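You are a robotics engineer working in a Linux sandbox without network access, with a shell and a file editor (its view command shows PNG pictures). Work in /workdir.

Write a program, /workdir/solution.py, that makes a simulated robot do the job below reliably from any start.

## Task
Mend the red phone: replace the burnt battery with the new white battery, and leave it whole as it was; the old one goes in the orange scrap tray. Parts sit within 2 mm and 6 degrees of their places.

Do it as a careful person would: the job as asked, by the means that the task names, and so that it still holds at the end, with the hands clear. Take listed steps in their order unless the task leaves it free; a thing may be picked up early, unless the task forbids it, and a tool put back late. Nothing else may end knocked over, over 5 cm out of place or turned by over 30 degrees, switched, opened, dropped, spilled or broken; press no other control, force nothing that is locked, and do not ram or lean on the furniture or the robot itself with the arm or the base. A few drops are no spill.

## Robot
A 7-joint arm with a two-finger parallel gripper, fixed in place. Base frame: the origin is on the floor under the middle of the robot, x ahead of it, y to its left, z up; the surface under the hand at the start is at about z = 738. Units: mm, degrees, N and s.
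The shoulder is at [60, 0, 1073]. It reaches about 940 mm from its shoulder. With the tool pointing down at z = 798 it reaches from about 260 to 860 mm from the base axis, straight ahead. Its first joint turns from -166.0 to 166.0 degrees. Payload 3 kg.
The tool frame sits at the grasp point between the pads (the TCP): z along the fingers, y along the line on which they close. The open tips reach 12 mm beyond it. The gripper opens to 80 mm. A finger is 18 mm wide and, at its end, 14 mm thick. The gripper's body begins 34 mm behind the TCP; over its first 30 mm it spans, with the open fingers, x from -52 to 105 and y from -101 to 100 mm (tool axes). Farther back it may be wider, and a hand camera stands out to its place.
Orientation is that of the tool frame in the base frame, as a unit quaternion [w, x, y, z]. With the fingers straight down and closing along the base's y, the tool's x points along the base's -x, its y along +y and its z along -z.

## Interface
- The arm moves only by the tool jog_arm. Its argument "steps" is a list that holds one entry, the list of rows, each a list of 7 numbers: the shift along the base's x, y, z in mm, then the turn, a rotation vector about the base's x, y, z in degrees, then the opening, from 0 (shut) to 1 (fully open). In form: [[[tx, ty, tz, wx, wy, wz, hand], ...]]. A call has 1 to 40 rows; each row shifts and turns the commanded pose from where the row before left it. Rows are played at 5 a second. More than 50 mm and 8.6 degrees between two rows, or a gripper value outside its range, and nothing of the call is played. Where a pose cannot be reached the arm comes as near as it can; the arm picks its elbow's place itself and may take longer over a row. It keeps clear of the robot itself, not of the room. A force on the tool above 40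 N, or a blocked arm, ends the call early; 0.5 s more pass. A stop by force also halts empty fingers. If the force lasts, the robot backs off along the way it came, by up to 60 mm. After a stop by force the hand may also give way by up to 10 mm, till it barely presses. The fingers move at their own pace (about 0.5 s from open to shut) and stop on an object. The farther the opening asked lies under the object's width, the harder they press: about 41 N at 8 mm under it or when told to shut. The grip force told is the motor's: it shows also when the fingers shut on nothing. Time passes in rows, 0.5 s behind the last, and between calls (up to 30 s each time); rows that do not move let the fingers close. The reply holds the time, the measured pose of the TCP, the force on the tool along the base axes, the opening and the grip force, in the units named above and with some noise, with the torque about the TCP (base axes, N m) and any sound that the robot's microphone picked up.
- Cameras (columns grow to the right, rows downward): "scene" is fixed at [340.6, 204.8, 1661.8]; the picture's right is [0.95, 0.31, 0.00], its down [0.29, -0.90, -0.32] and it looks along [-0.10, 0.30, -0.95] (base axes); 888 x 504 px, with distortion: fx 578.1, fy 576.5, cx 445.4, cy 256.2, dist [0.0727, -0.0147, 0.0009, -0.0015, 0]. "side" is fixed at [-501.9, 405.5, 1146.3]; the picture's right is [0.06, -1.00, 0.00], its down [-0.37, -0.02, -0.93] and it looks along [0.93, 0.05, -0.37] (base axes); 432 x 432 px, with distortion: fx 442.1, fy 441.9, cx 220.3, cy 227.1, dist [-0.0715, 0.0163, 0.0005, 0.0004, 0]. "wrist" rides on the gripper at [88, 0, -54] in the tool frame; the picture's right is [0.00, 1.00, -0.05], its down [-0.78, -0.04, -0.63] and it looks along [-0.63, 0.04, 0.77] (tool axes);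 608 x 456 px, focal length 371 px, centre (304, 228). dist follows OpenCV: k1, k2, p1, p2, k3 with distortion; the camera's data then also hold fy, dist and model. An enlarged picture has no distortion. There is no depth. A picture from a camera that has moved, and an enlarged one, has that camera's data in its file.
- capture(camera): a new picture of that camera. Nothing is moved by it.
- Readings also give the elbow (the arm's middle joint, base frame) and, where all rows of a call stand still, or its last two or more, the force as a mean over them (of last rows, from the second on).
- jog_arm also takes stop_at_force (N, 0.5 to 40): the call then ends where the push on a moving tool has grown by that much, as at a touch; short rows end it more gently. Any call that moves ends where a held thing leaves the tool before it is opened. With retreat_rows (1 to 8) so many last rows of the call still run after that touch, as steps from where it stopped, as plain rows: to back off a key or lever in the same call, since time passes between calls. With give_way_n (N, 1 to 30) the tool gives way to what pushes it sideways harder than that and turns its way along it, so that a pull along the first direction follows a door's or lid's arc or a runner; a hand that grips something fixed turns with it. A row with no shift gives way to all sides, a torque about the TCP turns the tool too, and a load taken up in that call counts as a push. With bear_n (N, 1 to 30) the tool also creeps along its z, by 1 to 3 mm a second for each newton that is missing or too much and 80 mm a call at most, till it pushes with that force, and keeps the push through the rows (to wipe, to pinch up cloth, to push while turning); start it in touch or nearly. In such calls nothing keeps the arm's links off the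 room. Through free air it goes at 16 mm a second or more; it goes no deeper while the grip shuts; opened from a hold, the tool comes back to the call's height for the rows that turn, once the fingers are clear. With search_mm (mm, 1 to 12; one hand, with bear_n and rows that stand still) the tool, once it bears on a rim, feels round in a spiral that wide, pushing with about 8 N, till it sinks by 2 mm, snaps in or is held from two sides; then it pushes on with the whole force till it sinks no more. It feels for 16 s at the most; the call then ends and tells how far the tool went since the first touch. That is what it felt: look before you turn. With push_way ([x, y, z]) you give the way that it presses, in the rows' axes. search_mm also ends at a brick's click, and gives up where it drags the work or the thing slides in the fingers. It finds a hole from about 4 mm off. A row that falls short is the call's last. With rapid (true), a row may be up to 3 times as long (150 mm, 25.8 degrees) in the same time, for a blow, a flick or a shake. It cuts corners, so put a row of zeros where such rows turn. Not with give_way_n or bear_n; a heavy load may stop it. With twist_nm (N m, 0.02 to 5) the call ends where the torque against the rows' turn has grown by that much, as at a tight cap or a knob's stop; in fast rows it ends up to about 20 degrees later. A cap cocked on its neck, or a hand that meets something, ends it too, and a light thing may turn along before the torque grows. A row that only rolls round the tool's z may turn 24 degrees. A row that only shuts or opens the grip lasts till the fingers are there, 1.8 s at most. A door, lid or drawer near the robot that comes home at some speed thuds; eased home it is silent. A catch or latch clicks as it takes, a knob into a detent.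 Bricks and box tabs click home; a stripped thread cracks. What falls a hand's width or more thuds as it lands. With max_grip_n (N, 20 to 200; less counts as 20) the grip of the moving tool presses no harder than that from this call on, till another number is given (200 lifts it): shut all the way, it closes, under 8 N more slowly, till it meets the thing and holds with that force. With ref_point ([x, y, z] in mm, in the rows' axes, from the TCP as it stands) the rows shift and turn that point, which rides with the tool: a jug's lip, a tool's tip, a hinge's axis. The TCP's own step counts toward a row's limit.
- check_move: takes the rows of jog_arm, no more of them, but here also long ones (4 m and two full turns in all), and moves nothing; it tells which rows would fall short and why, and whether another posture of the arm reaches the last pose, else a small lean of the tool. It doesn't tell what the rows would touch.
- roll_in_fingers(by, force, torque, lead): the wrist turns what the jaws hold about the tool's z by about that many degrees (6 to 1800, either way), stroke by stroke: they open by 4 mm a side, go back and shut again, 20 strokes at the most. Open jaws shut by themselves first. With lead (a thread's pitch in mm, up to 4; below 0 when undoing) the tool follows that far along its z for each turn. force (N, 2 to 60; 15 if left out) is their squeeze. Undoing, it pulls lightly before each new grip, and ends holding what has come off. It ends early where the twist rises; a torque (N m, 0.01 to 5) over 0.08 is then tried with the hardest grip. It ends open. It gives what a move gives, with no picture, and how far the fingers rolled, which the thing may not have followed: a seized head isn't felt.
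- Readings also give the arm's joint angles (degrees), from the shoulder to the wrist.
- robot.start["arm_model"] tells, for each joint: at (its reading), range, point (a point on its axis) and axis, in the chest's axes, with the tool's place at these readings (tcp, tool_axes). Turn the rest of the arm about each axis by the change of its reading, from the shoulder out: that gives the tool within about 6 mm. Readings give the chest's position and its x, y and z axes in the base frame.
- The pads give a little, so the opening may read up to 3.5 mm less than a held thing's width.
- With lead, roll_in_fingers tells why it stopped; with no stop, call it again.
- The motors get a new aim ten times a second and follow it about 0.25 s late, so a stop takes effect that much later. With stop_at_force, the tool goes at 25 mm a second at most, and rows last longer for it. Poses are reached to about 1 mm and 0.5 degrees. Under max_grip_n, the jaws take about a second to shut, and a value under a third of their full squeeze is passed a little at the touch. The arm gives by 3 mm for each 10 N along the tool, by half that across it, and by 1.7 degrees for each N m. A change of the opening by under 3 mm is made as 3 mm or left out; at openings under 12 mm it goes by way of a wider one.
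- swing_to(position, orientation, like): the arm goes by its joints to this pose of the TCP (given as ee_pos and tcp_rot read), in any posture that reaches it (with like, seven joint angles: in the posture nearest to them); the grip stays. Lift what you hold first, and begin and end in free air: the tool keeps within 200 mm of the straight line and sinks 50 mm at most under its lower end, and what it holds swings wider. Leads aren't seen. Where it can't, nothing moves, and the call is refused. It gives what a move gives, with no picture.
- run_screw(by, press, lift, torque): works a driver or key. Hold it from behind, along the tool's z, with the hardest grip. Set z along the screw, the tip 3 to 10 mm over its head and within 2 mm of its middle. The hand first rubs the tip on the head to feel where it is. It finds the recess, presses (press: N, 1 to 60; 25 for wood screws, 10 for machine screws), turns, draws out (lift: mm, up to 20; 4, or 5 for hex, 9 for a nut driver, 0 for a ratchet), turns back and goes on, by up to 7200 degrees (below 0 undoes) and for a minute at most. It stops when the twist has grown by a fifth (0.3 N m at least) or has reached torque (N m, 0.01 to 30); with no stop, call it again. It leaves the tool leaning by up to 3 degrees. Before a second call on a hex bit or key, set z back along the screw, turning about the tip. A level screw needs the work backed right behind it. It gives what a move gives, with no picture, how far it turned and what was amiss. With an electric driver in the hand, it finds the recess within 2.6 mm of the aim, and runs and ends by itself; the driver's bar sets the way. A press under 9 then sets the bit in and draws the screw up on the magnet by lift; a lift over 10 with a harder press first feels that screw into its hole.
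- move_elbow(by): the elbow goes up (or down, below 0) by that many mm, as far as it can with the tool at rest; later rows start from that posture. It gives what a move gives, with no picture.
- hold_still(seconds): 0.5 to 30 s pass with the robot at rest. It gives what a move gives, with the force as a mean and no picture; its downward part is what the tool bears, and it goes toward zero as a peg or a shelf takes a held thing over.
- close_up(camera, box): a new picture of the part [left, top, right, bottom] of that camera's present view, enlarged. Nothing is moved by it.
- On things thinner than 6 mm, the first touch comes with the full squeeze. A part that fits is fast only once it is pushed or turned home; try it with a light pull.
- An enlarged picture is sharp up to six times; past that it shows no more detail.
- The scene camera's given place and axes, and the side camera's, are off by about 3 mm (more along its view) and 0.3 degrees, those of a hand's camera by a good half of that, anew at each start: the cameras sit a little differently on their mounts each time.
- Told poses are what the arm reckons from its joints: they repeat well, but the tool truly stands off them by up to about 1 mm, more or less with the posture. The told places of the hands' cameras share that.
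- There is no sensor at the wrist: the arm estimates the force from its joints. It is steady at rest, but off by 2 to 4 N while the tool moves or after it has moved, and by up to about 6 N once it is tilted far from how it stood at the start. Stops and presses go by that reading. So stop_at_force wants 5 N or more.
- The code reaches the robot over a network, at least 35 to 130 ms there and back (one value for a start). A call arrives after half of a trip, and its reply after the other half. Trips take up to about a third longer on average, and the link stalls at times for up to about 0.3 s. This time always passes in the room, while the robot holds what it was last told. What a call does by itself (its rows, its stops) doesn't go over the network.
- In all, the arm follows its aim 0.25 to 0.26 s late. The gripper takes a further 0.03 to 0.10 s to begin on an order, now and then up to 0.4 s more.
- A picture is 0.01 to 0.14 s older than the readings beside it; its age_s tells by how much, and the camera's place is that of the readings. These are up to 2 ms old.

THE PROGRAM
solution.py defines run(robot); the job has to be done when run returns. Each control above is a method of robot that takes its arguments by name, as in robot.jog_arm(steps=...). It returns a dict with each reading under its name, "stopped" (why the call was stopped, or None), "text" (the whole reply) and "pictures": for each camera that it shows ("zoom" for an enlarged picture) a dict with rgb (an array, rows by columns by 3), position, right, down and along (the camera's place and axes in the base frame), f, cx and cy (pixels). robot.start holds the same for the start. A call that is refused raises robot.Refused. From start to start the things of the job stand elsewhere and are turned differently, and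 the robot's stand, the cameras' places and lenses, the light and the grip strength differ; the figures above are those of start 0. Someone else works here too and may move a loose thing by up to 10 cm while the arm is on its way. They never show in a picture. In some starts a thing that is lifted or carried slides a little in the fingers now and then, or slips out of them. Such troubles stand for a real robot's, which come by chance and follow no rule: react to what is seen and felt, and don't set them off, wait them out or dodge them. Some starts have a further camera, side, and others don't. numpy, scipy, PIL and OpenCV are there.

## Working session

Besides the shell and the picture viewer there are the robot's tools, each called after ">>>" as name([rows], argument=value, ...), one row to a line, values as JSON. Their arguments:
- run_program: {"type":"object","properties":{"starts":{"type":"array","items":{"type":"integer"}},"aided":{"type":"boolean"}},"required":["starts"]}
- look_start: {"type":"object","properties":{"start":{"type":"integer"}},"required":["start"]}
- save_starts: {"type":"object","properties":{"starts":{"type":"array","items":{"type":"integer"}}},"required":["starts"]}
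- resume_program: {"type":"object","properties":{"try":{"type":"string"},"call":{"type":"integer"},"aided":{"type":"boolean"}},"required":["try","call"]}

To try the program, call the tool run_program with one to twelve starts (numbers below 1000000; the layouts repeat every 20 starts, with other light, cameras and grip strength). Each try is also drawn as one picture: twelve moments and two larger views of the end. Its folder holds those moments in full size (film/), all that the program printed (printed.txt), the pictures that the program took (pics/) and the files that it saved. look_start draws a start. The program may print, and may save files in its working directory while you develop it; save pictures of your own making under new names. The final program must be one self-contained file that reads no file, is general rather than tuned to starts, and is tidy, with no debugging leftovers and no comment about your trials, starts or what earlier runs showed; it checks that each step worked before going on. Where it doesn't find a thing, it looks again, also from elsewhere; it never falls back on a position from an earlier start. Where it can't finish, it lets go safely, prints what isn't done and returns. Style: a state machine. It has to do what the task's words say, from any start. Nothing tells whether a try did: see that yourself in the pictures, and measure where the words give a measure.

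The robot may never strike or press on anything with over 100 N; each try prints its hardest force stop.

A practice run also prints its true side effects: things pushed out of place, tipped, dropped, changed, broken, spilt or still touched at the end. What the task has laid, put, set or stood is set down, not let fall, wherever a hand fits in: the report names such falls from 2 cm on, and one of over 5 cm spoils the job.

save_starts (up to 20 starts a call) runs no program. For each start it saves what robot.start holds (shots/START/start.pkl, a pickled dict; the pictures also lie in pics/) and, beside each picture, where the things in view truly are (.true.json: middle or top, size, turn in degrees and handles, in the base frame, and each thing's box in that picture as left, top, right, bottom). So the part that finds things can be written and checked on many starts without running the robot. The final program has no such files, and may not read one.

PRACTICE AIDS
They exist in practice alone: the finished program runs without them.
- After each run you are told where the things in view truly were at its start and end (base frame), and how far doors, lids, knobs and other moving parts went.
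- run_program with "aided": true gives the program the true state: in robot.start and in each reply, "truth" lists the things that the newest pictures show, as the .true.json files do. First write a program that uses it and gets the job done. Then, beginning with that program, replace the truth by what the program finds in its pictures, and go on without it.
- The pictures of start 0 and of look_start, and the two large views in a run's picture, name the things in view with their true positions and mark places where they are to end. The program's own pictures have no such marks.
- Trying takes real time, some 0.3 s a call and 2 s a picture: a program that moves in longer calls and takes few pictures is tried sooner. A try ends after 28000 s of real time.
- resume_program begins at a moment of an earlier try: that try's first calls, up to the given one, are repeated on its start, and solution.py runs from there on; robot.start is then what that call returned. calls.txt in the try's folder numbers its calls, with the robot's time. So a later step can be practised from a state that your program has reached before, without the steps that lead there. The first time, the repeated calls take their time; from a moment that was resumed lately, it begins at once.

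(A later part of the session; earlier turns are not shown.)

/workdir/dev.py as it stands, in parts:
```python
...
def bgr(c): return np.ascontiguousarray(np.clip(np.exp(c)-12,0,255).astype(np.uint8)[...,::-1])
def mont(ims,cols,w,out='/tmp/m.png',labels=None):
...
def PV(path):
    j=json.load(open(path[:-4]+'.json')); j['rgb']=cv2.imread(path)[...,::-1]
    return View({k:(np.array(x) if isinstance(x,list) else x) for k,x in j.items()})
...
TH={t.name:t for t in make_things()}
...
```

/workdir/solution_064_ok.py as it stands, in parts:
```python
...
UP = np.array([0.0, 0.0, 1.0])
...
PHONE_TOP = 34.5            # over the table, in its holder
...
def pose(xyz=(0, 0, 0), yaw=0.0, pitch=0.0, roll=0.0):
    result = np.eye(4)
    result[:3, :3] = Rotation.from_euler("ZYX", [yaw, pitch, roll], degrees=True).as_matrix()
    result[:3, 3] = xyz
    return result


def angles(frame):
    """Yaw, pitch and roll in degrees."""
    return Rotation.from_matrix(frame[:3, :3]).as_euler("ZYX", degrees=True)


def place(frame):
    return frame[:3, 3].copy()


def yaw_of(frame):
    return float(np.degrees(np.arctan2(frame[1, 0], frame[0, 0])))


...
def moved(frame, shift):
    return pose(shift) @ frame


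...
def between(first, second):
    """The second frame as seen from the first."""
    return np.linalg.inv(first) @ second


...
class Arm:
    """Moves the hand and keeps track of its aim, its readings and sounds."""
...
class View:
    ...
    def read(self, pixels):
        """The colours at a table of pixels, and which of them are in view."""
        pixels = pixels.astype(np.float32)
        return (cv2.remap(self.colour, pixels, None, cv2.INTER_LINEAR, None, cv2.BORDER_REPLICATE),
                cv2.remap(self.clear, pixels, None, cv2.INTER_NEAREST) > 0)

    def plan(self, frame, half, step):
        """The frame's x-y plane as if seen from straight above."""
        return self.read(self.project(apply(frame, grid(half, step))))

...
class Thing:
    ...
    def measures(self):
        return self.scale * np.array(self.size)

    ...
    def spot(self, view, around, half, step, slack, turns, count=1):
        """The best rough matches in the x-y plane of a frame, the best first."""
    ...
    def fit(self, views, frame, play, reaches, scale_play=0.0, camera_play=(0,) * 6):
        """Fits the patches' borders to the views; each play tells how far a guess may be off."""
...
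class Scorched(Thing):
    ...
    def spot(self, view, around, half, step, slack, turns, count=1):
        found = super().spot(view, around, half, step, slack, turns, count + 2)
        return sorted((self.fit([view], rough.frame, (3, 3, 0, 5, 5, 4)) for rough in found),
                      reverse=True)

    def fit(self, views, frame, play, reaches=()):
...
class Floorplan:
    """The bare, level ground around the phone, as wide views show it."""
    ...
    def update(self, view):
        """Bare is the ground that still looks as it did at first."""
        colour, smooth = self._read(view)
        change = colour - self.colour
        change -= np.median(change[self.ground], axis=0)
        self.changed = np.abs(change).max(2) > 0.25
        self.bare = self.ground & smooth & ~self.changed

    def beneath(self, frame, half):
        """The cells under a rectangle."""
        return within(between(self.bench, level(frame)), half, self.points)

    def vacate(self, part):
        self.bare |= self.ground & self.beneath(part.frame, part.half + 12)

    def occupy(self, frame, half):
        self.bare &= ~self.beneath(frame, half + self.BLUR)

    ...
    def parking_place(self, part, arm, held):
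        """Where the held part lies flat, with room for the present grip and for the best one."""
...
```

```bash
cd /workdir && cat dev.py; cat > /tmp/a.py <<'E'
import cv2, numpy as np
d='runs/064_start229/pics/'
ns=['023','057','060','078','088','090','093','095','097','107','111','126','128','130','141','144']
ims=[]
for n in ns:
    im=cv2.imread(d+n+'_wrist.png'); im=cv2.resize(im,(456,342)); cv2.putText(im,n,(5,20),0,0.7,(0,255,255),2); ims.append(im)
cv2.imwrite('/tmp/m.png',np.vstack([np.hstack(ims[i:i+4]) for i in range(0,16,4)]))
E
python3 -c "exec(open('/tmp/a.py').read())"; cat res.sh; cat src/z_debug.py
```

```text
import pickle,glob,sys,time
exec(''.join(open(f).read() for f in sorted(glob.glob('/workdir/src/[a-y]*.py'))))
np.set_printoptions(precision=1,suppress=True,linewidth=200)
def load(pat):
    out={}
    for f in sorted(glob.glob(f'/workdir/runs/{pat}/data.pkl')):
        out[f.split('/')[-2]]=pickle.load(open(f,'rb'))
    return out
def TP(t): return pose(t['centre'][:2]+[t['foot_top_z'][1]],t['yaw'])
def V(d):
    v=View(d['pic']); v.hide_fingers(d['hand'],d['width']); return v
def bgr(c): return np.ascontiguousarray(np.clip(np.exp(c)-12,0,255).astype(np.uint8)[...,::-1])
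def mont(ims,cols,w,out='/tmp/m.png',labels=None):
    L=[]
    for k,i in enumerate(ims):
        s=w/i.shape[1]; i=cv2.resize(i,(w,int(i.shape[0]*s)),interpolation=cv2.INTER_AREA if s<1 else cv2.INTER_CUBIC)
        if labels: cv2.putText(i,str(labels[k]),(3,14),0,.45,(0,255,255),1)
        L.append(i)
    h=max(i.shape[0] for i in L); L=[cv2.copyMakeBorder(i,0,h-i.shape[0],0,0,0) for i in L]
    while len(L)%cols: L.append(L[0]*0)
    cv2.imwrite(out,np.vstack([np.hstack(L[k:k+cols]) for k in range(0,len(L),cols)]))
def draw(v,patches,frame,scale,err=np.zeros(6),img=None,k=1,col=(0,255,255)):
    i=cv2.resize(bgr(v.colour),None,fx=k,fy=k,interpolation=cv2.INTER_CUBIC) if img is None else img
    cam=nudged(v.camera,err)
    for p in patches:
        pts,_=p.seen_outline(8,frame,scale,place(cam))
        for x,y in (v.project(apply(frame,scale*pts),cam)+.5)*k-.5: cv2.circle(i,(int(round(x)),int(round(y))),1,col,-1)
    return i
def ruler(c,half,k=8,d=10):
    i=bgr(c); cx,cy=i.shape[1]//2,i.shape[0]//2
    for x in range(-(half[0]//d)*d,half[0]+1,d): cv2.line(i,(cx+k*x,0),(cx+k*x,12),(0,255,255)); cv2.putText(i,str(x),(cx-8+k*x,25),0,.4,(0,255,255))
    for x in range(-(half[1]//d)*d,half[1]+1,d): cv2.line(i,(0,cy+k*x),(12,cy+k*x),(0,255,255)); cv2.putText(i,str(x),(14,cy+4+k*x),0,.4,(0,255,255))
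    return i
def sides(v,patches,frame,scale,reach=1.2):
    """mean outward miss in mm per side (+x,+y,-x,-y) of each patch"""
    out=[]
    for p in patches:
        pts,pix,ac,_=trace(v,v.camera,p,frame,scale,reach)
        P,N=p.seen_outline(12,frame,scale,place(v.camera))
        m=np.full(48,np.nan)
        for q,x,a in zip(pts,pix,ac):
            k=np.argmin(np.linalg.norm(P-q,axis=1)); u=v.project(apply(frame,scale*q))
            m[k]=((x-u)@a)/((v.project(apply(frame,scale*q+N[k]))-u)@a)
        out+=[np.nanmedian(r) if np.isfinite(r).any() else np.nan for r in m.reshape(4,12)]
    return np.array(out)
import json
def PV(path):
    j=json.load(open(path[:-4]+'.json')); j['rgb']=cv2.imread(path)[...,::-1]
    return View({k:(np.array(x) if isinstance(x,list) else x) for k,x in j.items()})
def V(d):
    p=dict(d['pic'])
    if p['rgb'].ndim<3: p['rgb']=cv2.imdecode(p['rgb'],1)
    v=View(p)
    if d.get('cam','wrist')=='wrist':
        v.camera=nudged(v.camera,d.get('error',np.zeros(6))); v.hide_fingers(d['hand'],d['width'])
    return v
TH={t.name:t for t in make_things()}
JOB=['red back cover','black inner cover','orange ribbon link','burnt battery','white battery','orange ribbon link','black inner cover','red back cover']
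def show(d,frame=None,k=1):
    v=V(d); n=JOB[d['job']]; f,seat,s=d['things'][n]
    if d['held'] is not None: f=d['hand']@d['held']
    if frame is not None: f=frame
    return bgr(v.colour) if f is None else draw(v,TH[n].patches,f,s,k=k)

def part_of(d): return d.get('part') or JOB[d['job']]
def thing(D,d):
    n=part_of(d); t=TH[n]; t.frame,t.seat,t.scale=d['things'][n]
    if n=='burnt battery':
        e=[e for e in D if part_of(e)==n and e['state']=='locate'][0]; t.first_sight=(V(e),e['things'][n][0])
    return t
def show(d,frame=None,k=1):
    v=V(d); n=part_of(d); f,seat,s=d['things'][n]
    if d['held'] is not None: f=d['hand']@d['held']
    if frame is not None: f=frame
    return bgr(v.colour) if f is None else draw(v,TH[n].patches or TH['white battery'].patches,f,s,k=k)
def VV(d):
    p=dict(d['pic']); p['rgb']=cv2.imdecode(p['rgb'],1); v=View(p); v.camera=nudged(v.camera,d['error']); v.hide_fingers(d['hand'],d['width']); return v
#!/bin/bash
# res.sh 036_start118 123 -> builds solution.py for resume_program
cd /workdir; cat src/*.py | sed "s#^RESUME=None#RESUME='/workdir/runs/$1/state$2.pkl'#" > solution.py; python3 -m py_compile solution.py


# ---- practice only
import builtins, pickle, traceback, time, zlib
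DROPS=0.0
RESUME=None
def run(robot):
    np.set_printoptions(precision=1, suppress=True, linewidth=200)
    log=open('log.txt','w'); D=[]; T={}; G=globals()
    def L(*a): print(*a,file=log,flush=True)
    S=RESUME and pickle.load(open(RESUME,'rb')); START=S['start'] if S else robot.start
    G['print']=lambda *a,**k: builtins.print(*a,**{'file':log,**k})
    R=Repair(type('S',(),dict(start=START))); st=['']; quiet=[0]; job=[0]
    def keep(n):
        names={id(getattr(R,k)):k for k in 'cover inner link old new tray'.split()}
        th={k:{a:b for a,b in vars(getattr(R,k)).items() if a in('scale','frame','seat','stand','seated','lost')} for k in names.values()}
        fs=R.old.first_sight
        pickle.dump(dict(start=START,th=th,fs=fs and (vars(fs[0]),fs[1]),jobs=[(names[id(p)],s.__name__) for p,s in R.jobs],bench=R.bench,held=R.held,error=R.eyes.error,aim=R.arm.aim,opening=R.arm.opening,first=first[0]),open(f'state{n}.pkl','wb'))
    first=[None]; fi=Floorplan.__init__
    def fi_(s,view,bench): first[0]=vars(view); fi(s,view,bench)
    Floorplan.__init__=fi_
    def mk(d): v=View.__new__(View); vars(v).update(d); return v
    if RESUME:
        for k,d in S['th'].items(): vars(getattr(R,k)).update(d)
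        if R.new.stand is None: R.new.stand=R.new.frame
        if S['fs']: R.old.first_sight=(mk(S['fs'][0]),S['fs'][1])
        R.jobs=[(getattr(R,p),getattr(R,s)) for p,s in S['jobs']]; R.bench,R.held,R.eyes.error=R.bench_under(R.cover.seat),S['held'],S['error']
        R.chosen=Grip(None,0,R.part.measures[1],0,0,0,0); R.arm.reading=robot.start; R.arm.aim=R.arm.hand; R.arm.opening=S['opening']; R.floorplan=Floorplan(mk(S['first']),R.bench)
    rng=np.random.default_rng(zlib.crc32(str(robot.start['ee_pos']).encode()))
    def rel(f):
        if f is None: return 'None'
        r=f if R.cover.seat is None else between(R.cover.seat,f)
        return f'{place(r)}{angles(r)}'
    def truth(n):
        t=T.get(n)
        return '' if not t else 'T'+rel(pose(t['centre'][:2]+[t['foot_top_z'][1]],t['yaw']))+f" tilt {t['tilt']}"
    class Rob:
        start=START; Refused=robot.Refused; n=0
        def done(s,r,tag=''):
            s.n+=1; R.arm.reading=r; j=r['joint angles']
            L('  ',s.n,r['time'],tag,rel(R.arm.hand),'F',np.array(r['force']),'w',r['gripper_width'],r['grip_force'],'J%.0f,%.0f,%.0f'%(j[1],j[2],j[6]),r.get('heard') or '',(r['stopped'] or '').replace('the force on the tool changed by as much as was asked','touch')[:50], 'SHORT '+r['text'][r['text'].find('out of reach'):][:300] if 'out of reach' in r['text'] else '')
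            return r
        def jog_arm(s,**k): return s.done(robot.jog_arm(**k))
        def swing_to(s,**k):
            try: return s.done(robot.swing_to(**k),'SWING')
            except robot.Refused as e: L('REFUSED',e,k); raise
        def move_elbow(s,**k): return s.done(robot.move_elbow(**k),'ELBOW')
        def capture(s,camera):
            r=robot.capture(camera=camera); s.n+=1; T.clear()
            for t in r.get('truth',[]): T[t['name']]=t
            p=dict(r['pictures'][camera]); p['rgb']=cv2.imencode('.png',p['rgb'])[1]
            D.append(dict(n=s.n,state=st[0],job=max(0,8-len(R.jobs)),part=R.part.name,cam=camera,pic=p,hand=R.arm.hand,width=R.arm.width,truth=dict(T),error=R.eyes.error,held=R.held,bench=R.bench,
                          things={t.name:(t.frame,t.seat,t.scale) for t in (R.cover,R.inner,R.link,R.old,R.new,R.tray)}))
            L('  ',s.n,'PIC',len(D)-1,truth(R.part.name),list(r) if s.n==1 else '')
            return r
        def __getattr__(s,k): return getattr(robot,k)
    R.robot=R.arm.robot=R.eyes.robot=Rob()
    def logged(cls,name,fmt):
        f=cls.__dict__[name]
        def w(self,*a,**k):
            quiet[0]+=1; t=time.process_time()
            try: r=f(self,*a,**k)
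            finally: quiet[0]-=1
            if not quiet[0]: L('   '+name,fmt(self,r),'%.1fs'%(time.process_time()-t))
            return r
        setattr(cls,name,w)
    mf=lambda s,r:'%s %.2f %s s %.3f'%(s.name.split()[-1],r.score,rel(r.frame),r.scale)
    logged(Thing,'fit',mf); logged(Scorched,'fit',mf); logged(Thing,'sight',mf)
    logged(Thing,'spot',lambda s,r:'%s %s %s'%(s.name.split()[-1],[round(m.score,2) for m in r[:2]],rel(r[0].frame)))
    logged(Repair,'spot_tray',lambda s,r:'%s s %.2f lost %s %s'%(rel(s.tray.frame),s.tray.scale,s.tray.lost,truth(s.tray.name)))
    logged(Repair,'check_hold',lambda s,r:'%s%s %s'%(place(s.held),angles(s.held),r[1]))
    logged(Repair,'lay',lambda s,r:'%s %s'%(s.part.name,r and round(r,1)))
    def wrapstate(n):
        m=getattr(Repair,n)
        def w(self):
            st[0]=n; L(n,self.part.name)
            try: return m(self)
            except Trouble as t: 
                L('TROUBLE',t)
                if 'DROP' in str(t) or 'left the tool' in str(t): keep(R.robot.n); L('KEPT',R.robot.n)
                raise
        w.__name__=n; setattr(Repair,n,w)
    for n in 'find_phone measure_phone begin_job search locate feel_seat drag grip lift park scrap check_tray insert press inspect recover give_up finish'.split(): wrapstate(n)
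    co=R.carry_over; dropped=set(); mv=R.arm.move
    def co_(frame):
        key=(R.part.name,len([1 for p,s in R.jobs if s!=R.park]))
        if key not in dropped:
            dropped.add(key)
            if rng.random()<DROPS:
                goals=[R.arm.aim]; rs=R.arm.rise; R.arm.move=goals.append; R.arm.rise=lambda z:0; co(frame); R.arm.move=mv; R.arm.rise=rs
                line=[(k,g) for k in range(len(goals)-1) for g in R.arm._line(goals[k],goals[k+1],5)]
                f=rng.random(); L('DROP',R.part.name,round(f,2)); k,g=line[int(f*len(line))]
                for e in goals[1:k+1]+[g]: mv(e)
                R.arm.set_fingers(R.arm.width+8); R.arm.rise(R.arm.height+15); R.arm.set_fingers(0); raise Trouble('TEST DROP')
        return co(frame)
    logged(Relief,'way_out',lambda s,r:str(R.cover.seat[:3,:3].T@r))
    logged(Repair,'wants_dragging',lambda s,r:'%s %s open %.1f slant %.1f depth %.1f cost %.0f'%(r,rel(s.chosen.hand),s.chosen.opening,s.chosen.slant,s.chosen.depth,s.chosen.cost))
    R.carry_over=co_
    R.jobs=[(p,getattr(R,s.__name__)) for p,s in R.jobs]
    if RESUME:
        R.find_phone=R.recover; n0=len(R.jobs); ej=R.end_job; R.end_job=lambda: L('RESUMED JOB DONE') if len(R.jobs)==n0 else ej(); dropped=type('A',(),dict(__contains__=lambda s,k:True))()
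    try: R.run()
    except Exception: traceback.print_exc(); L(traceback.format_exc())
    builtins.print('left',len(R.jobs))
    pickle.dump(D,open('data.pkl','wb'))
```

View /tmp/m.png

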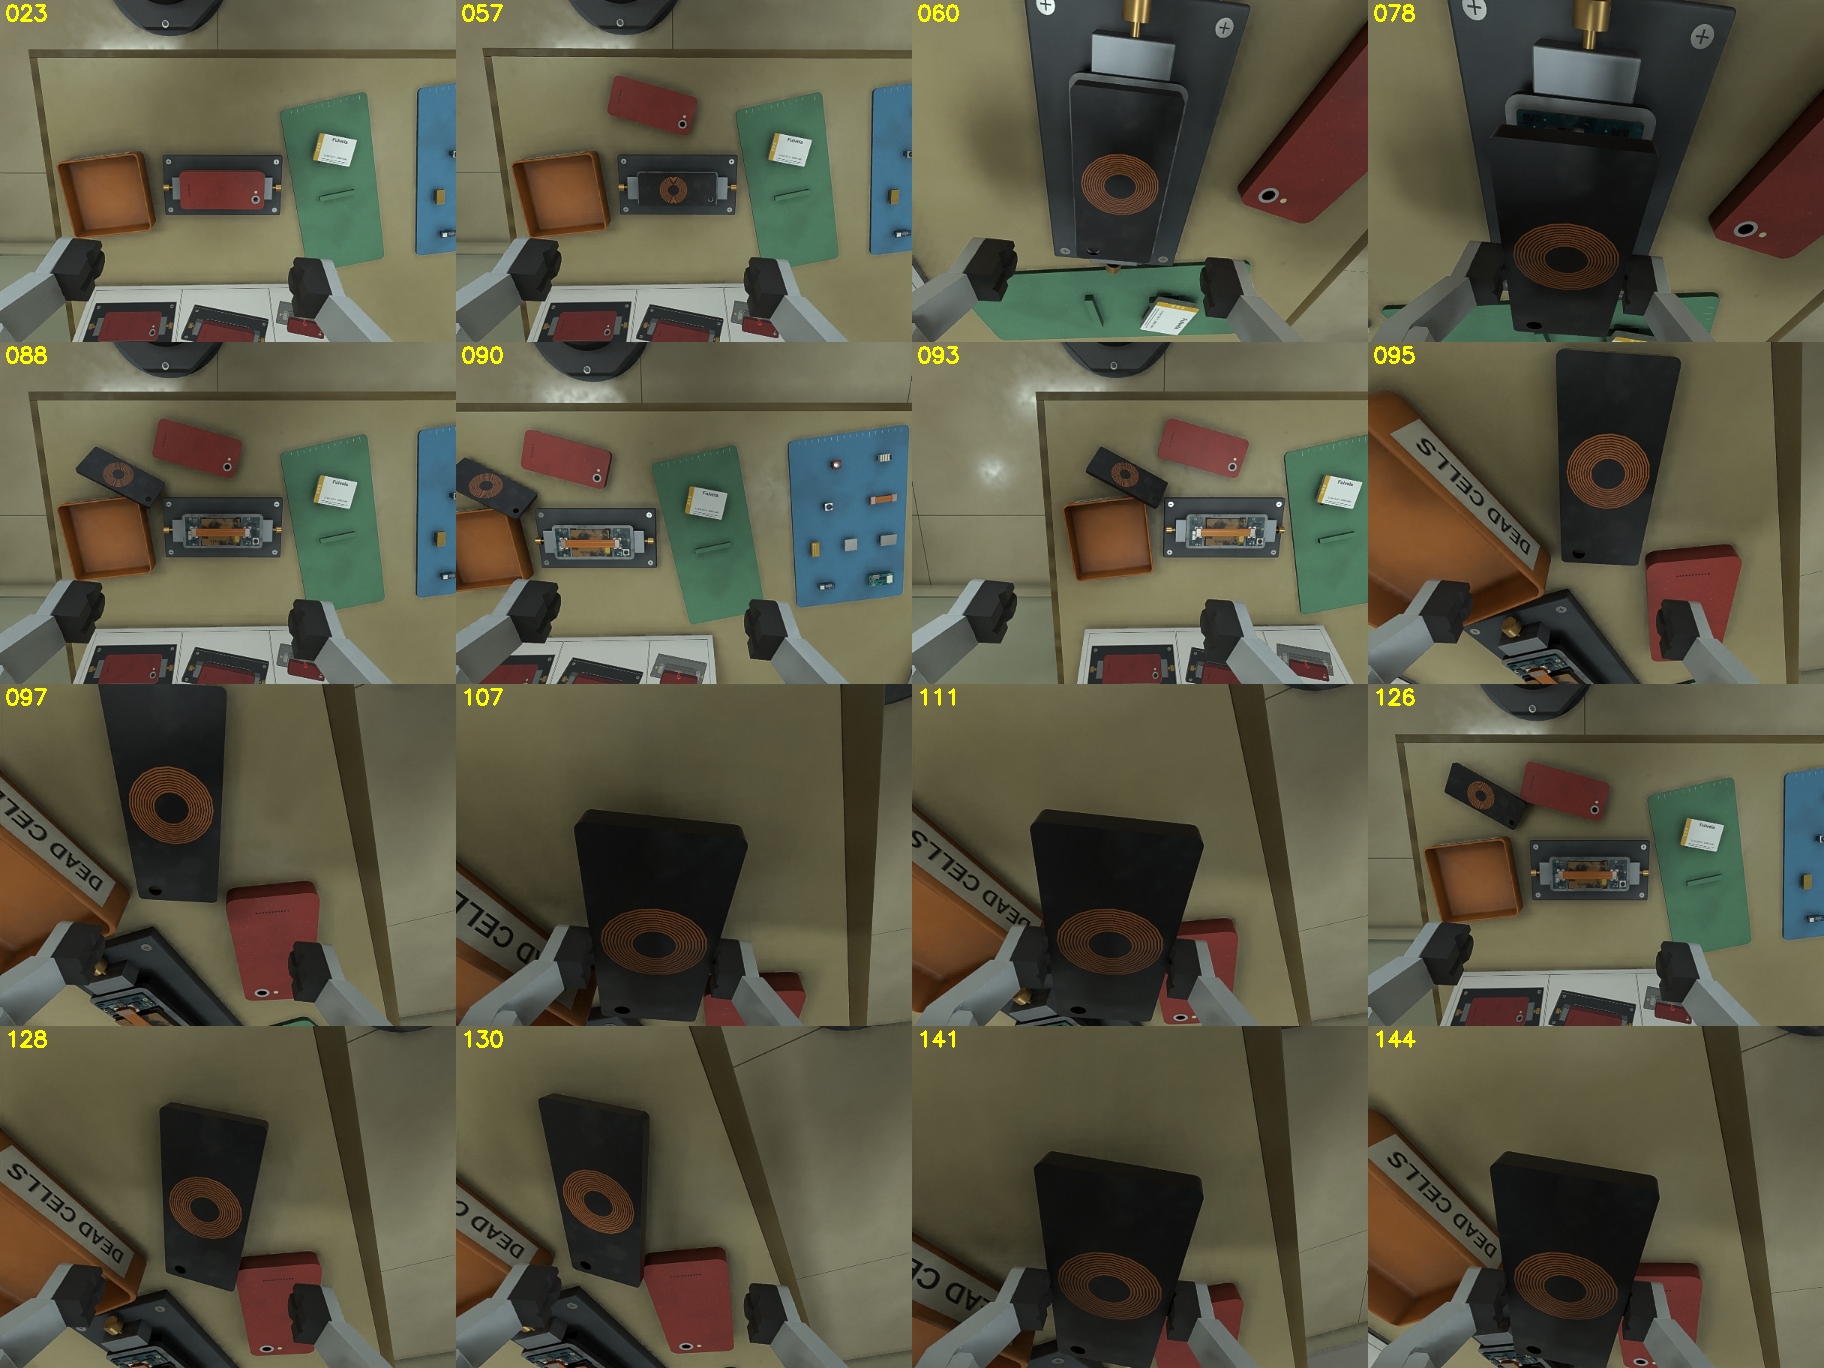

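```bash
cd /workdir && cat src/a_geom.py | sed -n 1,80p; cat src/b_arm.py; cat runs/064_start229/pics/088_wrist.json; ls runs/064_start229
```

```text
"""Replaces the burnt battery of the red phone and closes the phone again.

The back cover, the inner cover and the ribbon link are taken off and parked on
free ground.  The burnt battery goes in the scrap tray, the white one in its
place, and the parked parts are pressed home again in the reverse order.

Poses are 4 x 4 matrices in the base frame, in mm.  A part's frame sits in the
middle of its top face, with z up and x along it, away from the phone's lens
end.  The hand's frame sits between the fingertips, with z up along the
fingers, y along their stroke and x away from the hand camera.
"""
from dataclasses import dataclass, field, replace
from itertools import product

import cv2
import numpy as np
from scipy import ndimage
from scipy.optimize import least_squares, minimize
from scipy.spatial.transform import Rotation

UP = np.array([0.0, 0.0, 1.0])

# The robot
TIP = 12.0                  # the fingertips' reach beyond the TCP
FULL_OPEN = 80.0
FINGER = (18.0, 14.0)       # a fingertip's width and thickness
HAND_BODY = ((-105, -101, 46), (52, 101, 46))       # corners of its underside
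HAND_RADIUS = 110.0
HAND_LENGTH = 225.0         # from the wrist to the fingertips
REACH = 790.0               # from the shoulder, level, with the fingers straight down
WRIST_MIDDLE = -40.0        # about the middle of the last joint's range, degrees
MAST = (-163.0, 172.0)      # on the robot's stand
ROUND_THE_MAST = ((70, -40, 80, 80, 5, 130, 60),        # joint angles that lead the forearm
                  (75, -90, 45, 110, 5, 140, 40),       # from behind the mast to the front
                  (75, -90, -10, 140, 0, 140, 35),
                  (50, -30, 0, 135, 0, 75, 10))
CAMERA_PLAY = (1.5, 1.5, 3.5, 0.2, 0.2, 0.2)    # how far the hand camera's data may be off

# The bench
TABLE_ABOUT = 738.0         # only to begin the search; heights are then seen and felt
PHONE_TOP = 34.5            # over the table, in its holder
HOLDER = (((89, 47), 11), ((89, 17), 23), ((61, 28), 25))   # half sizes and heights of its steps
MAT = 4.0
CLUTTER = 10.0              # the height taken for whatever else is not bare ground
TRAY_FLOOR = 4.0
TRAY_WALL = 6.0

# The way of working
GAP = 4.0                   # between a part and the fingers that go down beside it
BRINK = 35.0                # no part's middle is dragged nearer to the table's edge
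GRIP_N = 30
DRAG_N = 8
MOST_PULL_N = 32
MOST_PUSH_N = 28
MOST_SETBACKS = 14          # with one part
LOOKOUTS = (70, 35, 0, -35, -70)    # bearings from which to look for the phone, degrees
SURVEY_SPOTS = ((-10, -25, 0), (-150, -25, 0), (130, -25, 0), (0, -130, 0))
SEAT_TRIES = ((0, 0), (1.2, 0), (-1.2, 0), (0, 1.2), (0, -1.2), (1, 1), (-1, -1), (1, -1), (-1, 1))
LEANS = ((0, 0), (12, 0), (-12, 0), (0, 16), (0, -16), (26, 0), (-26, 0), (0, 32), (0, -32))
SLIDES = ((0, 0, 0), (0, -2.5, 0), (0, -5, 0), (4, 0, 0), (-4, 0, 0),      # along, up, pitch
          (0, 0, 5), (0, 0, -5), (0, 0, -10))


class Trouble(Exception):
    """A step did not work; the state machine decides how to go on."""


# ---------------------------------------------------------------- geometry

def pose(xyz=(0, 0, 0), yaw=0.0, pitch=0.0, roll=0.0):
    result = np.eye(4)
    result[:3, :3] = Rotation.from_euler("ZYX", [yaw, pitch, roll], degrees=True).as_matrix()
    result[:3, 3] = xyz
    return result


def angles(frame):
    """Yaw, pitch and roll in degrees."""
    return Rotation.from_matrix(frame[:3, :3]).as_euler("ZYX", degrees=True)


# --------------------------------------------------------------------- arm

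class Arm:
    """Moves the hand and keeps track of its aim, its readings and sounds."""

    def __init__(self, robot):
        self.robot = robot
        self.reading = robot.start
        self.aim = self.home = self.hand
        self.opening = FULL_OPEN
        self.sounds = ""
        self.model = robot.start["arm_model"]
        self.chest = pose(robot.start["chest position"])
        self.chest[:3, :3] = np.transpose(robot.start["chest axes"])
        self.shoulder = self.chest @ pose(self.model["point"][0])

    @property
    def hand(self):
        tool = pose(self.reading["ee_pos"])
        tool[:3, :3] = Rotation.from_quat(np.roll(self.reading["tcp_rot"], -1)).as_matrix()
        return tool @ TOOL_TO_HAND

    @property
    def height(self):
        return self.hand[2, 3]

    @property
    def width(self):
        return self.reading["gripper_width"]

    @property
    def force(self):
        return np.array(self.reading["force"])

    def note(self, reply):
        self.sounds += " " + str(reply.get("heard") or "")
        if "joint angles" in reply:
            self.reading = reply
        return reply

    def bearing(self, frame):
        return heading(self.shoulder, frame)

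    def wrist_twist(self, frame):
        """About how far the last joint stands from the middle of its range."""
        return wrap(self.bearing(frame) - yaw_of(frame) - WRIST_MIDDLE)

    def eased(self, frame):
        """The hand's pose, turned back so far that the wrist is well within its range."""
        twist = self.wrist_twist(frame)
        return frame @ pose(yaw=twist - np.clip(twist, -130, 130))

    def drawn_in(self, frame):
        """The hand's pose, brought so near to the shoulder that the arm need not stretch."""
        way = place(self.shoulder) - apply(frame, HAND_LENGTH * UP)
        return moved(frame, way * max(1 - (REACH - 15) / np.linalg.norm(way), 0))

    def _hand_at(self, joints):
        """The hand's pose at these joint angles."""
        hand, model = self.home, self.model
        for point, axis, first, now in reversed(
                list(zip(model["point"], model["axis"], model["at"], joints))):
            pivot = self.chest @ pose(point)
            hand = nudged(pivot, (0, 0, 0, *np.multiply(axis, now - first))) @ between(pivot, hand)
        return hand

    def _is_behind_mast(self):
        """The forearm's slim part runs about 95 mm to the left of its middle line."""
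        elbow = pose(self.reading["elbow"])
        forearm = elbow @ pose(yaw=heading(elbow, self.hand))
        ahead, left, _ = place(between(forearm, pose((*MAST, 0))))
        return ahead > 0 and left < 95

    def _angles(self, frame):
        """The frame's angles, with the yaw wound as the wrist can reach it."""
        result = angles(frame)
        result[0] = self.bearing(frame) - WRIST_MIDDLE - self.wrist_twist(frame)
        return result

    def _line(self, start, goal, step):
        """Hand poses from start to goal, at most step mm apart."""
        begin, end = self._angles(start), self._angles(goal)
        shift = place(goal) - place(start)
        count = int(max(np.linalg.norm(shift) / step, np.abs(end - begin).sum() / 8.0)) + 1
        return [pose(place(start) + shift * share, *(begin + (end - begin) * share))
                for share in np.arange(1, count + 1) / count]

    def _rows(self, path):
        """The rows that lead along a list of hand poses, and the aim that they end at."""
        tool, rows = self.aim @ HAND_TO_TOOL, []
        for frame in path:
            goal = frame @ HAND_TO_TOOL
            shift = np.round(place(goal) - place(tool), 1)
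            turn = Rotation.from_matrix(goal[:3, :3] @ tool[:3, :3].T)
            turn = np.round(turn.as_rotvec(degrees=True), 1)
            tool[:3, :3] = Rotation.from_rotvec(turn, degrees=True).as_matrix() @ tool[:3, :3]
            tool[:3, 3] += shift
            rows.append([*shift.tolist(), *turn.tolist(), float(self.opening / FULL_OPEN)])
        return rows, tool @ TOOL_TO_HAND

    def _follow(self, path, **options):
        """Plays a list of hand poses; tells whether a touch ended it."""
        for first in range(0, len(path), 40):
            rows, end = self._rows(path[first:first + 40])
            reply = self.note(self.robot.jog_arm(steps=[rows], **options))
            stopped = reply["stopped"] or ""
            if "row's line" in stopped:
                way, gone = place(end) - place(self.aim), place(self.hand) - place(self.aim)
                self.aim = moved(self.aim, way * (gone @ way) / max(way @ way, 1e-6))
                return True
            if stopped:
                self.aim = self.hand
                if "stop_at_force" in options and "force" in stopped:
                    return True
                raise Trouble(stopped.split(";")[0])
            if "out of reach" in reply["text"]:
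                self.aim = self.hand
                self.note(self.robot.move_elbow(by=200))
                raise Trouble("a pose was out of reach")
            self.aim = end
        return False

    def _take_up_drift(self):
        """In free air: after a touch the robot may have shifted its aim by giving way."""
        error = place(self.hand) - place(self.aim)
        self.aim = moved(self.aim, error - np.clip(error, -0.8, 0.8))

    def _swing(self, goal, joints):
        """Goes to the goal in a posture like these joint angles, if the robot finds a way."""
        tool = goal @ HAND_TO_TOOL
        turn = np.roll(Rotation.from_matrix(tool[:3, :3]).as_quat(), 1)
        try:
            self.note(self.robot.swing_to(position=place(tool).tolist(),
                                          orientation=turn.tolist(), like=list(joints)))
        except self.robot.Refused:
            return
        self.aim = self.hand
        if self.reading["stopped"]:
            raise Trouble(self.reading["stopped"])

    def move(self, goal, step=30.0, opening=None):
        """Goes to the goal in a straight line and comes to rest."""
        if opening is not None:
            self.opening = opening
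        self._follow(self._line(self.aim, goal, step) + [goal] * 2)

    def travel(self, goal):
        """Goes to a pose high over the table; by the joints if the elbow has strayed."""
        has_strayed = abs(self.reading["joint angles"][2]) > 35
        if self._is_behind_mast():
            for joints in ROUND_THE_MAST:
                self._swing(self._hand_at(joints), joints)
        if has_strayed:
            self.rise(goal[2, 3] - 120)
            last_joint = self.wrist_twist(goal) + WRIST_MIDDLE
            self._swing(goal, (self.bearing(goal), 0, 0, 120, 0, 55, last_joint))
        self.move(goal, step=40.0)

    def settle(self, goal):
        """Goes to the goal and corrects the aim till the measured pose agrees from above."""
        self.move(goal)
        for _ in range(4):
            shift = (place(goal) - place(self.hand)) * (1, 1, 0)
            turn = wrap(yaw_of(goal) - yaw_of(self.hand))
            if np.linalg.norm(shift) <= 0.5 and abs(turn) <= 0.4:
                break
            turn *= abs(turn) > 0.3
            self.move(moved(self.aim, np.clip(0.7 * shift, -1.5, 1.5)) @ pose(yaw=0.7 * turn))

    def feel_toward(self, goal, step=0.7, force=5.0):
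        """Goes slowly to the goal; tells whether something held the hand back."""
        return self._follow(self._line(self.aim, goal, step), stop_at_force=force)

    def touch(self, expected, beyond=7.0):
        """Goes down till the hand rests; tells how far over the expected height, or None."""
        for _ in range(4):
            near = at_height(self.aim, min(expected + 4, self.aim[2, 3]))
            path = (self._line(self.aim, near, 3.5)
                    + self._line(near, at_height(near, expected - beyond), 0.7))
            if not self._follow(path, stop_at_force=5.0):
                return None
            first = self.height
            self.move(at_height(self.aim, first - 1.6))
            if first - self.height < 0.8:
                break
        return self.height - expected

    def lean(self, depth):
        """Aims that much deeper, giving way to what pushes the hand sideways."""
        self.move(moved(self.aim, np.append(np.clip(0.1 * self.force[:2], -0.5, 0.5), -depth)))

    def rub(self, shift):
        """Shifts the fingertips while they bear lightly on what is under them."""
        path = self._line(self.aim, moved(self.aim, shift), 2.0)
        self._follow([self.aim] * 3 + path + path[-1:] * 2, bear_n=DRAG_N)
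        self.aim = at_height(self.aim, self.height)

    def rise(self, z):
        into_free_air = z > self.height + 3
        if self.aim[2, 3] < z:
            self.move(at_height(self.aim, z), step=12.0)
        if into_free_air:
            self._take_up_drift()

    def unwedge(self):
        """Fingers with a slanting stroke must be off the ground before they open or shut."""
        slope = abs(self.aim[2, 1])
        if slope > 0.025:
            self.move(at_height(self.aim, self.height + 1 + GAP * slope))

    def withdraw(self, opening, z):
        """Opens the fingers and draws them up to z, wider if they catch on something."""
        for wider in (0, 4, 8):
            self.set_fingers(opening + wider)
            still_gripping = self.reading["grip_force"] > 5 and self.width > self.opening
            if not (still_gripping or self.feel_toward(at_height(self.aim, z), 3.0, 10.0 + wider)):
                self._take_up_drift()
                return
        raise Trouble("the fingers do not come free")

    def set_fingers(self, opening, squeeze=GRIP_N):
        self.opening = min(opening, FULL_OPEN)
        self._follow([self.aim] * 2, max_grip_n=squeeze)

{"position": [210.9, 563.6, 1148.0], "right": [-0.7197, 0.6943, -0.0029], "down": [0.6789, 0.7045, 0.2067], "along": [0.1455, 0.1469, -0.9784], "f": 351.4, "cx": 304.0, "cy": 228.0, "age_s": 0.083}calls.txt
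film
film.png
pics
printed.txt
solution.py
```

```bash
cd /workdir && cat src/e_things.py; cat src/c_view.py
```

```text
# ------------------------------------------------------------------ things

@dataclass(eq=False)
class Thing:
    """A thing of the job: its shape and looks, and what is known of its whereabouts."""
    name: str
    size: tuple
    patches: list
    in_phone: tuple = (0, 0, 0)     # its top's middle, from that of the back cover
    grips: tuple = (0,)             # where along it the fingers may take it, the best first
    grip_depth: tuple = (0, 0)      # how far below its top the tips reach: least and wanted
    snaps: bool = True
    ends_alike: bool = False
    scale: float = 1.0
    frame: np.ndarray = None        # where it was last seen or put
    seat: np.ndarray = None         # where it belongs in the phone
    stand: np.ndarray = None        # where it lay ready to be put in
    seated: bool = False
    lost: bool = True
    setbacks: int = 0

    @property
    def measures(self):
        return self.scale * np.array(self.size)

    @property
    def half(self):
        return self.measures[:2] / 2

    def box(self, margin=0.0):
        length, width, thickness = self.measures
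        return corners(np.array([-length / 2, -width / 2, -thickness]) - margin,
                       np.array([length / 2, width / 2, 0]) + margin)

    def _scores(self, view, around, half, step, slack, turns):
        """For each turn and each point of the grid, how well the patches show there."""
        patches = [patch for patch in self.patches if patch.bold]
        radius = max(np.hypot(*np.add(patch.half, np.abs(patch.middle))) for patch in patches)
        margin = int((self.scale * radius + slack) / step) + 2
        rows, columns, _ = grid(half, step).shape
        colour, seen = view.plan(around, (np.array([columns, rows]) / 2 + margin) * step, step)
        colour = cv2.GaussianBlur(colour, None, max(0.7, 0.3 * slack / step))
        cues = [np.where(seen, colour @ patch.cue, np.nan).astype(np.float32) for patch in patches]

        def shifted(cue, point):
            left, top = np.round(point[:2] / step).astype(int) + margin
            return cue[top:top + rows, left:left + columns]

        scores = []
        for turn in turns:
            sides = []
            for patch, cue in zip(patches, cues):
                points, normals = (apply(pose(yaw=turn), each) for each in patch.outline(4))
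                inward = min(slack, 0.7 * min(patch.half))
                contrast = np.array([shifted(cue, self.scale * point - inward * normal)
                                     - shifted(cue, self.scale * point + slack * normal)
                                     for point, normal in zip(points, normals)])
                contrast = np.nan_to_num(np.clip(contrast, -0.5, 1), nan=UNSEEN)
                sides.extend(contrast.reshape(4, 4, rows, columns).mean(1))
            scores.append(0.75 * np.mean(sides, 0) + 0.25 * np.min(sides, 0))
        return np.array(scores)

    def spot(self, view, around, half, step, slack, turns, count=1):
        """The best rough matches in the x-y plane of a frame, the best first."""
        scores = self._scores(view, around, half, step, slack, turns)
        blur = (0.8, slack / step, slack / step)
        ranking = scores + ndimage.gaussian_filter(scores, blur, mode="nearest")
        points, found = grid(half, step), []
        for _ in range(count):
            turn, *cell = best = np.unravel_index(ranking.argmax(), ranking.shape)
            point = points[tuple(cell)]
            found.append(Match(float(scores[best]), around @ pose(point, turns[turn])))
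            ranking[:, np.linalg.norm(points - point, axis=2) < 30] = -np.inf
        return found

    def fit(self, views, frame, play, reaches, scale_play=0.0, camera_play=(0,) * 6):
        """Fits the patches' borders to the views; each play tells how far a guess may be off."""
        plays = np.concatenate([play, [scale_play], camera_play])
        free = plays > 0

        def unpack(values):
            change = np.zeros(len(plays))
            change[free] = values * plays[free]
            return nudged(frame, change[:6]), self.scale + change[6], change[7:]

        def misses(values, borders):
            now, scale, error = unpack(values)
            return np.concatenate([
                ((view.project(apply(now, scale * points), nudged(view.camera, error)) - pixels)
                 * across).sum(1) for view, (points, pixels, across, _) in borders])

        def residuals(values, borders, spread):
            miss = misses(values, borders)
            softened = 2 * spread * np.sign(miss) * np.sqrt(np.log1p((miss / spread) ** 2))
            return np.append(softened, values)

        solution = np.zeros(free.sum())
        for reach in reaches:
            guess, scale, error = unpack(solution)
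            traced = [(view, patch.trace(view, nudged(view.camera, error), guess, scale, reach))
                      for view in views for patch in self.patches]
            solution = least_squares(residuals, solution, args=(traced, 0.7 * reach), max_nfev=30).x
        in_view = sum(border[3] for _, border in traced)
        agreeing = np.exp(-(misses(solution, traced) / 1.5) ** 2).sum()
        return Match(agreeing / max(in_view, 20), *unpack(solution))

    def sight(self, views):
        """The best exact match near the last known frame, lying level or leaning."""
        def best_in(plane, turns):
            rough = self.spot(views[0], plane, (39, 39), 1.5, 3, turns)[0]
            if rough.score < 0.55:
                return Match(0.0)
            return self.fit(views, rough.frame, (5, 5, 6, 6, 6, 5), (5, 2.5, 1.5))

        all_turns = np.arange(-90, 90 if self.ends_alike else 270, 5)
        best = Match(0.0, self.frame)
        for (pitch, roll), lift in product(LEANS, (0, -6, 6, -12, 12, 20)):
            guess = pose(place(self.frame) + lift * UP, yaw_of(self.frame), pitch, roll)
            best = max(best, best_in(guess, all_turns))
            if best.score > 0.8:
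                return best
        return max(best, *(best_in(best.frame, few) for few in all_turns.reshape(-1, 3)))


class Scorched(Thing):
    """A thing without clear borders, known by the pattern that its top once showed."""
    first_sight = None      # a view and the thing's frame in it

    @property
    def inside(self):
        return self.half - 3

    def _scores(self, view, around, half, step, slack, turns):
        first_view, first_frame = self.first_sight
        pattern, _ = first_view.slopes(first_frame, self.inside, step)
        full_strength = np.square(pattern).sum()
        points, scores = grid(half, step), []
        for turn in turns:
            turned = apply(pose(yaw=-turn), points)[..., :2]
            extent = np.abs(turned).max((0, 1)) + self.inside + step
            slopes, _ = view.slopes(around @ pose(yaw=turn), extent, step)
            likeness = cv2.matchTemplate(slopes, pattern, cv2.TM_CCOEFF_NORMED)
            strength = cv2.matchTemplate(slopes, pattern, cv2.TM_CCOEFF) / full_strength
            cells = turned / step + np.array(likeness.shape[::-1]) // 2
            scores.append(cv2.remap(np.minimum(likeness, 3 * strength),
                                    cells.astype(np.float32), None, cv2.INTER_LINEAR))
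        return np.array(scores)

    def spot(self, view, around, half, step, slack, turns, count=1):
        found = super().spot(view, around, half, step, slack, turns, count + 2)
        return sorted((self.fit([view], rough.frame, (3, 3, 0, 5, 5, 4)) for rough in found),
                      reverse=True)

    def fit(self, views, frame, play, reaches=()):
        first_view, first_frame = self.first_sight
        pattern, known = first_view.slopes(first_frame, self.inside, 1.2)
        masks = [known & view.slopes(frame, self.inside, 1.2)[1] for view in views]
        if min(mask.mean() for mask in masks) < 0.4:
            return Match(0.0, frame)

        def likeness(values):
            now, total = nudged(frame, values * play), 0.0
            for view, mask in zip(views, masks):
                first, second = pattern[mask], view.slopes(now, self.inside, 1.2)[0][mask]
                norms = np.linalg.norm(first) * np.linalg.norm(second)
                total += float((first * second).sum() / (norms + 1e-6))
            return total / len(views)

        best = minimize(lambda values: values @ values - 400 * likeness(values), np.zeros(6),
                        method="Powell", options={"xtol": 0.02, "ftol": 1e-4}).x
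        return Match(max(likeness(best), 0) ** 2, nudged(frame, best * play))


def make_things():
    """The measures are those of a phone 122 mm long; the true scale is measured."""
    cover = Thing("red back cover", (122, 56.2, 10.6), [
        Patch(RED / 0.3, (61, 28.15), 8, wall=10.6),
        Patch(-RED / 0.3, (6.1, 6.1), 6.1, (-48.6, 13.3)),                  # the lens ring
    ], grips=(0, 20, -20, 38, -38), grip_depth=(5, 8.5))
    inner = Thing("black inner cover", (112, 47.6, 7.4), [
        Patch(-LIGHT / 0.25, (56, 23.8), 6, wall=7.4),
        Patch(WARM / 0.4, (20.1, 20.1), 20.1, (5.7, 0)),                    # the coil
        Patch(-WARM / 0.4, (8, 8), 8, (5.7, 0)),
    ], (0, 0, -1.4), grips=(0, 20, -20, 38, -38), grip_depth=(3.5, 6))
    link = Thing("orange ribbon link", (85.6, 13.4, 3.1), [
        Patch(WARM / 0.5, (36.1, 5.8), 1.5),
        Patch(-WARM / 0.4, (2.9, 5.7), 1, (-39, 0), bold=False),            # the plugs
        Patch(-WARM / 0.4, (2.9, 5.7), 1, (39, 0), bold=False),
    ], (3, 0, -3.2), grips=(39, -39, 44, -44, 48, -48), grip_depth=(1.4, 6), ends_alike=True)
    new = Thing("white battery", (55.4, 40.1, 5), [
        Patch(BLUE / 0.3, (24.3, 20.05), 2, (3.4, 0)),
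        Patch(WARM / 0.5, (3.4, 20.05), 1.5, (-24.3, 0)),                   # the contact band
        Patch(LIGHT / 0.3, (27.7, 20.05), 2, wall=5, bold=False),
    ], (3, 0, -4.7), grips=(0, 10, -10, 20, -20), grip_depth=(2.5, 4.2), snaps=False)
    old = Scorched("burnt battery", new.size, [], new.in_phone, new.grips, new.grip_depth, False)
    tray = Thing("orange scrap tray", (125, 125, 30), [
        Patch(WARM / 0.35, (62.5, 62.5), 14, wall=30),
    ])
    return cover, inner, link, old, new, tray


# ------------------------------------------------------------------ seeing

RED = np.array([1.0, -1.0, 0.0])        # weights on the logarithms of red, green and blue
WARM = np.array([1.0, 0.0, -1.0])
GREEN = np.array([-0.7, 1.0, -0.3])
BLUE = np.array([0.0, 0.0, 1.0])
LIGHT = np.array([0.34, 0.33, 0.33])
UNSEEN = 0.4                            # what a hidden border counts; a clear one counts 1


class View:
    """A picture with its camera; tells the colour seen at places in the room."""

    def __init__(self, picture):
        self.colour = np.log(picture["rgb"].astype(np.float32) + 12)
        self.clear = np.ones(self.colour.shape[:2], np.uint8)
        self.camera = pose(picture["position"])
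        self.camera[:3, :3] = np.transpose([picture[axis] for axis in ("right", "down", "along")])
        self.focal = np.array([picture["f"], picture.get("fy", picture["f"])])
        self.middle = np.array([picture["cx"], picture["cy"]]) - 0.5
        self.distortion = picture.get("dist", np.zeros(5))

    def project(self, points, camera=None):
        local = apply(np.linalg.inv(self.camera if camera is None else camera), points)
        flat = np.clip(local[..., :2] / np.maximum(local[..., 2:], 1), -1.2, 1.2)
        x, y = np.moveaxis(flat, -1, 0)
        k1, k2, p1, p2, k3 = self.distortion
        r2 = x * x + y * y
        gain = 1 + r2 * (k1 + r2 * (k2 + r2 * k3))
        bent = np.stack([x * gain + 2 * p1 * x * y + p2 * (r2 + 2 * x * x),
                         y * gain + 2 * p2 * x * y + p1 * (r2 + 2 * y * y)], -1)
        return bent * self.focal + self.middle

    def read(self, pixels):
        """The colours at a table of pixels, and which of them are in view."""
        pixels = pixels.astype(np.float32)
        return (cv2.remap(self.colour, pixels, None, cv2.INTER_LINEAR, None, cv2.BORDER_REPLICATE),
                cv2.remap(self.clear, pixels, None, cv2.INTER_NEAREST) > 0)

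    def plan(self, frame, half, step):
        """The frame's x-y plane as if seen from straight above."""
        return self.read(self.project(apply(frame, grid(half, step))))

    def slopes(self, frame, half, step):
        """Like plan, but how the red changes along x and y, which shadows hardly affect."""
        colour, seen = self.plan(frame, half, step)
        return np.dstack(np.gradient(cv2.GaussianBlur(colour[..., 0], None, 1.0))), seen

    def hide(self, points):
        """Leaves out the part of the picture that these points enclose."""
        hull = cv2.convexHull(np.round(self.project(points)).astype(np.int32))
        cv2.fillConvexPoly(self.clear, hull, 0)

    def hide_fingers(self, hand, width):
        tip = corners((-11, width / 2 - 1.5, -1.5), (11, width / 2 + 16, 22))
        shank = corners((-12, width / 2 + 2, 20), (12, width / 2 + 20, 20))
        root = corners((-14, width / 2, 48), (14, width / 2 + 30, 48))
        for side, points in product((-1, 1), (tip, np.vstack([shank, root]))):
            self.hide(apply(hand, points * (1, side, 1)))
```

```bash
cd /workdir && cat > /tmp/a.py <<'E'
exec(open('dev.py').read())
d='runs/064_start229/pics/'
P=lambda n: PV(d+n+'_wrist.png')
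cover,inner=TH['red back cover'],TH['black inner cover']
v=P('023')
g=cover.spot(v,pose((270,620,772)),(200,200),2,4,range(0,360,4))[0]
m=cover.fit([P('007'),P('009'),P('012'),v],g.frame,(5,5,12,0,0,3),(10,6,3,1.5),0.05)
print(m.score,m.scale,place(m.frame),angles(m.frame))
cover.scale=inner.scale=m.scale
class A: 
    shoulder=pose((60,0,1073)); width=47.6*m.scale
    bearing=Arm.bearing; wrist_twist=Arm.wrist_twist
arm=A()
away=arm.bearing(m.frame)-90-yaw_of(m.frame)
bench=m.frame@pose(-UP*m.scale*PHONE_TOP,90*round(away/90))
fp=Floorplan(v,bench); v2=P('088')
for t in (cover,inner):
    r=t.spot(v2,moved(bench,UP*t.measures[2]),(300,200),2,4,range(0,360,4))[0]
    r=t.fit([v2],r.frame,(5,5,0,0,0,5),(5,3,2)); t.frame=r.frame; print(t.name,r.score,place(between(bench,t.frame)))
ims=[]
for fix in (0,1):
    fp.update(v2); fp.vacate(inner)
    if fix: fp.occupy(cover.frame,cover.half)
    print('freed cells under red cover',(fp.bare&fp.beneath(cover.frame,cover.half)).sum())
    held=pose((0,0,6),180); arm.aim=inner.frame@np.linalg.inv(held)
    im=bgr(v2.plan(bench,fp.HALF,fp.STEP)[0]); im[fp.bare]=im[fp.bare]//2+100
    try:
        f=fp.parking_place(inner,arm,held); b=fp.beneath(f,inner.half); im[b&~ndimage.binary_erosion(b)]=(255,0,0)
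        print('overlap',(b&fp.beneath(cover.frame,cover.half)).sum())
    except Trouble as e: print(e)
    ims.append(im)
mont(ims,2,880)
E
python3 -c "exec(open('/tmp/a.py').read())"
```

```text
0.5754687153357309 1.0347405250588768 [296.2 638.  769.9] [-44.   0.   0.]
red back cover 0.9861815852499763 [  37.4 -124.9   11. ]
black inner cover 0.5399704418511906 [154.3 -83.6   7.7]
freed cells under red cover 0
overlap 0
freed cells under red cover 0
overlap 0
```

View /tmp/m.png

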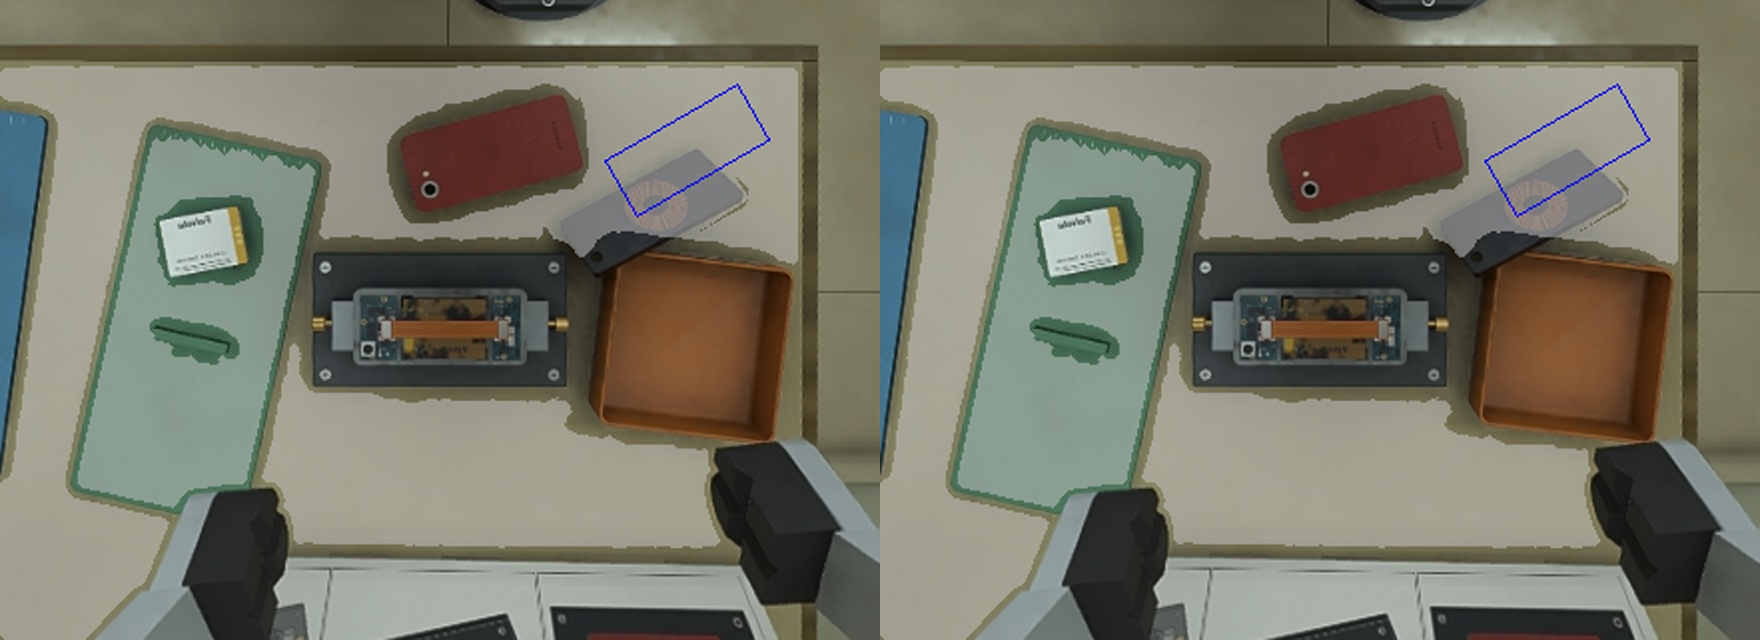

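```bash
cd /workdir && cat src/*.py > solution.py && python3 -m py_compile solution.py && echo ok
```

```text
ok
```

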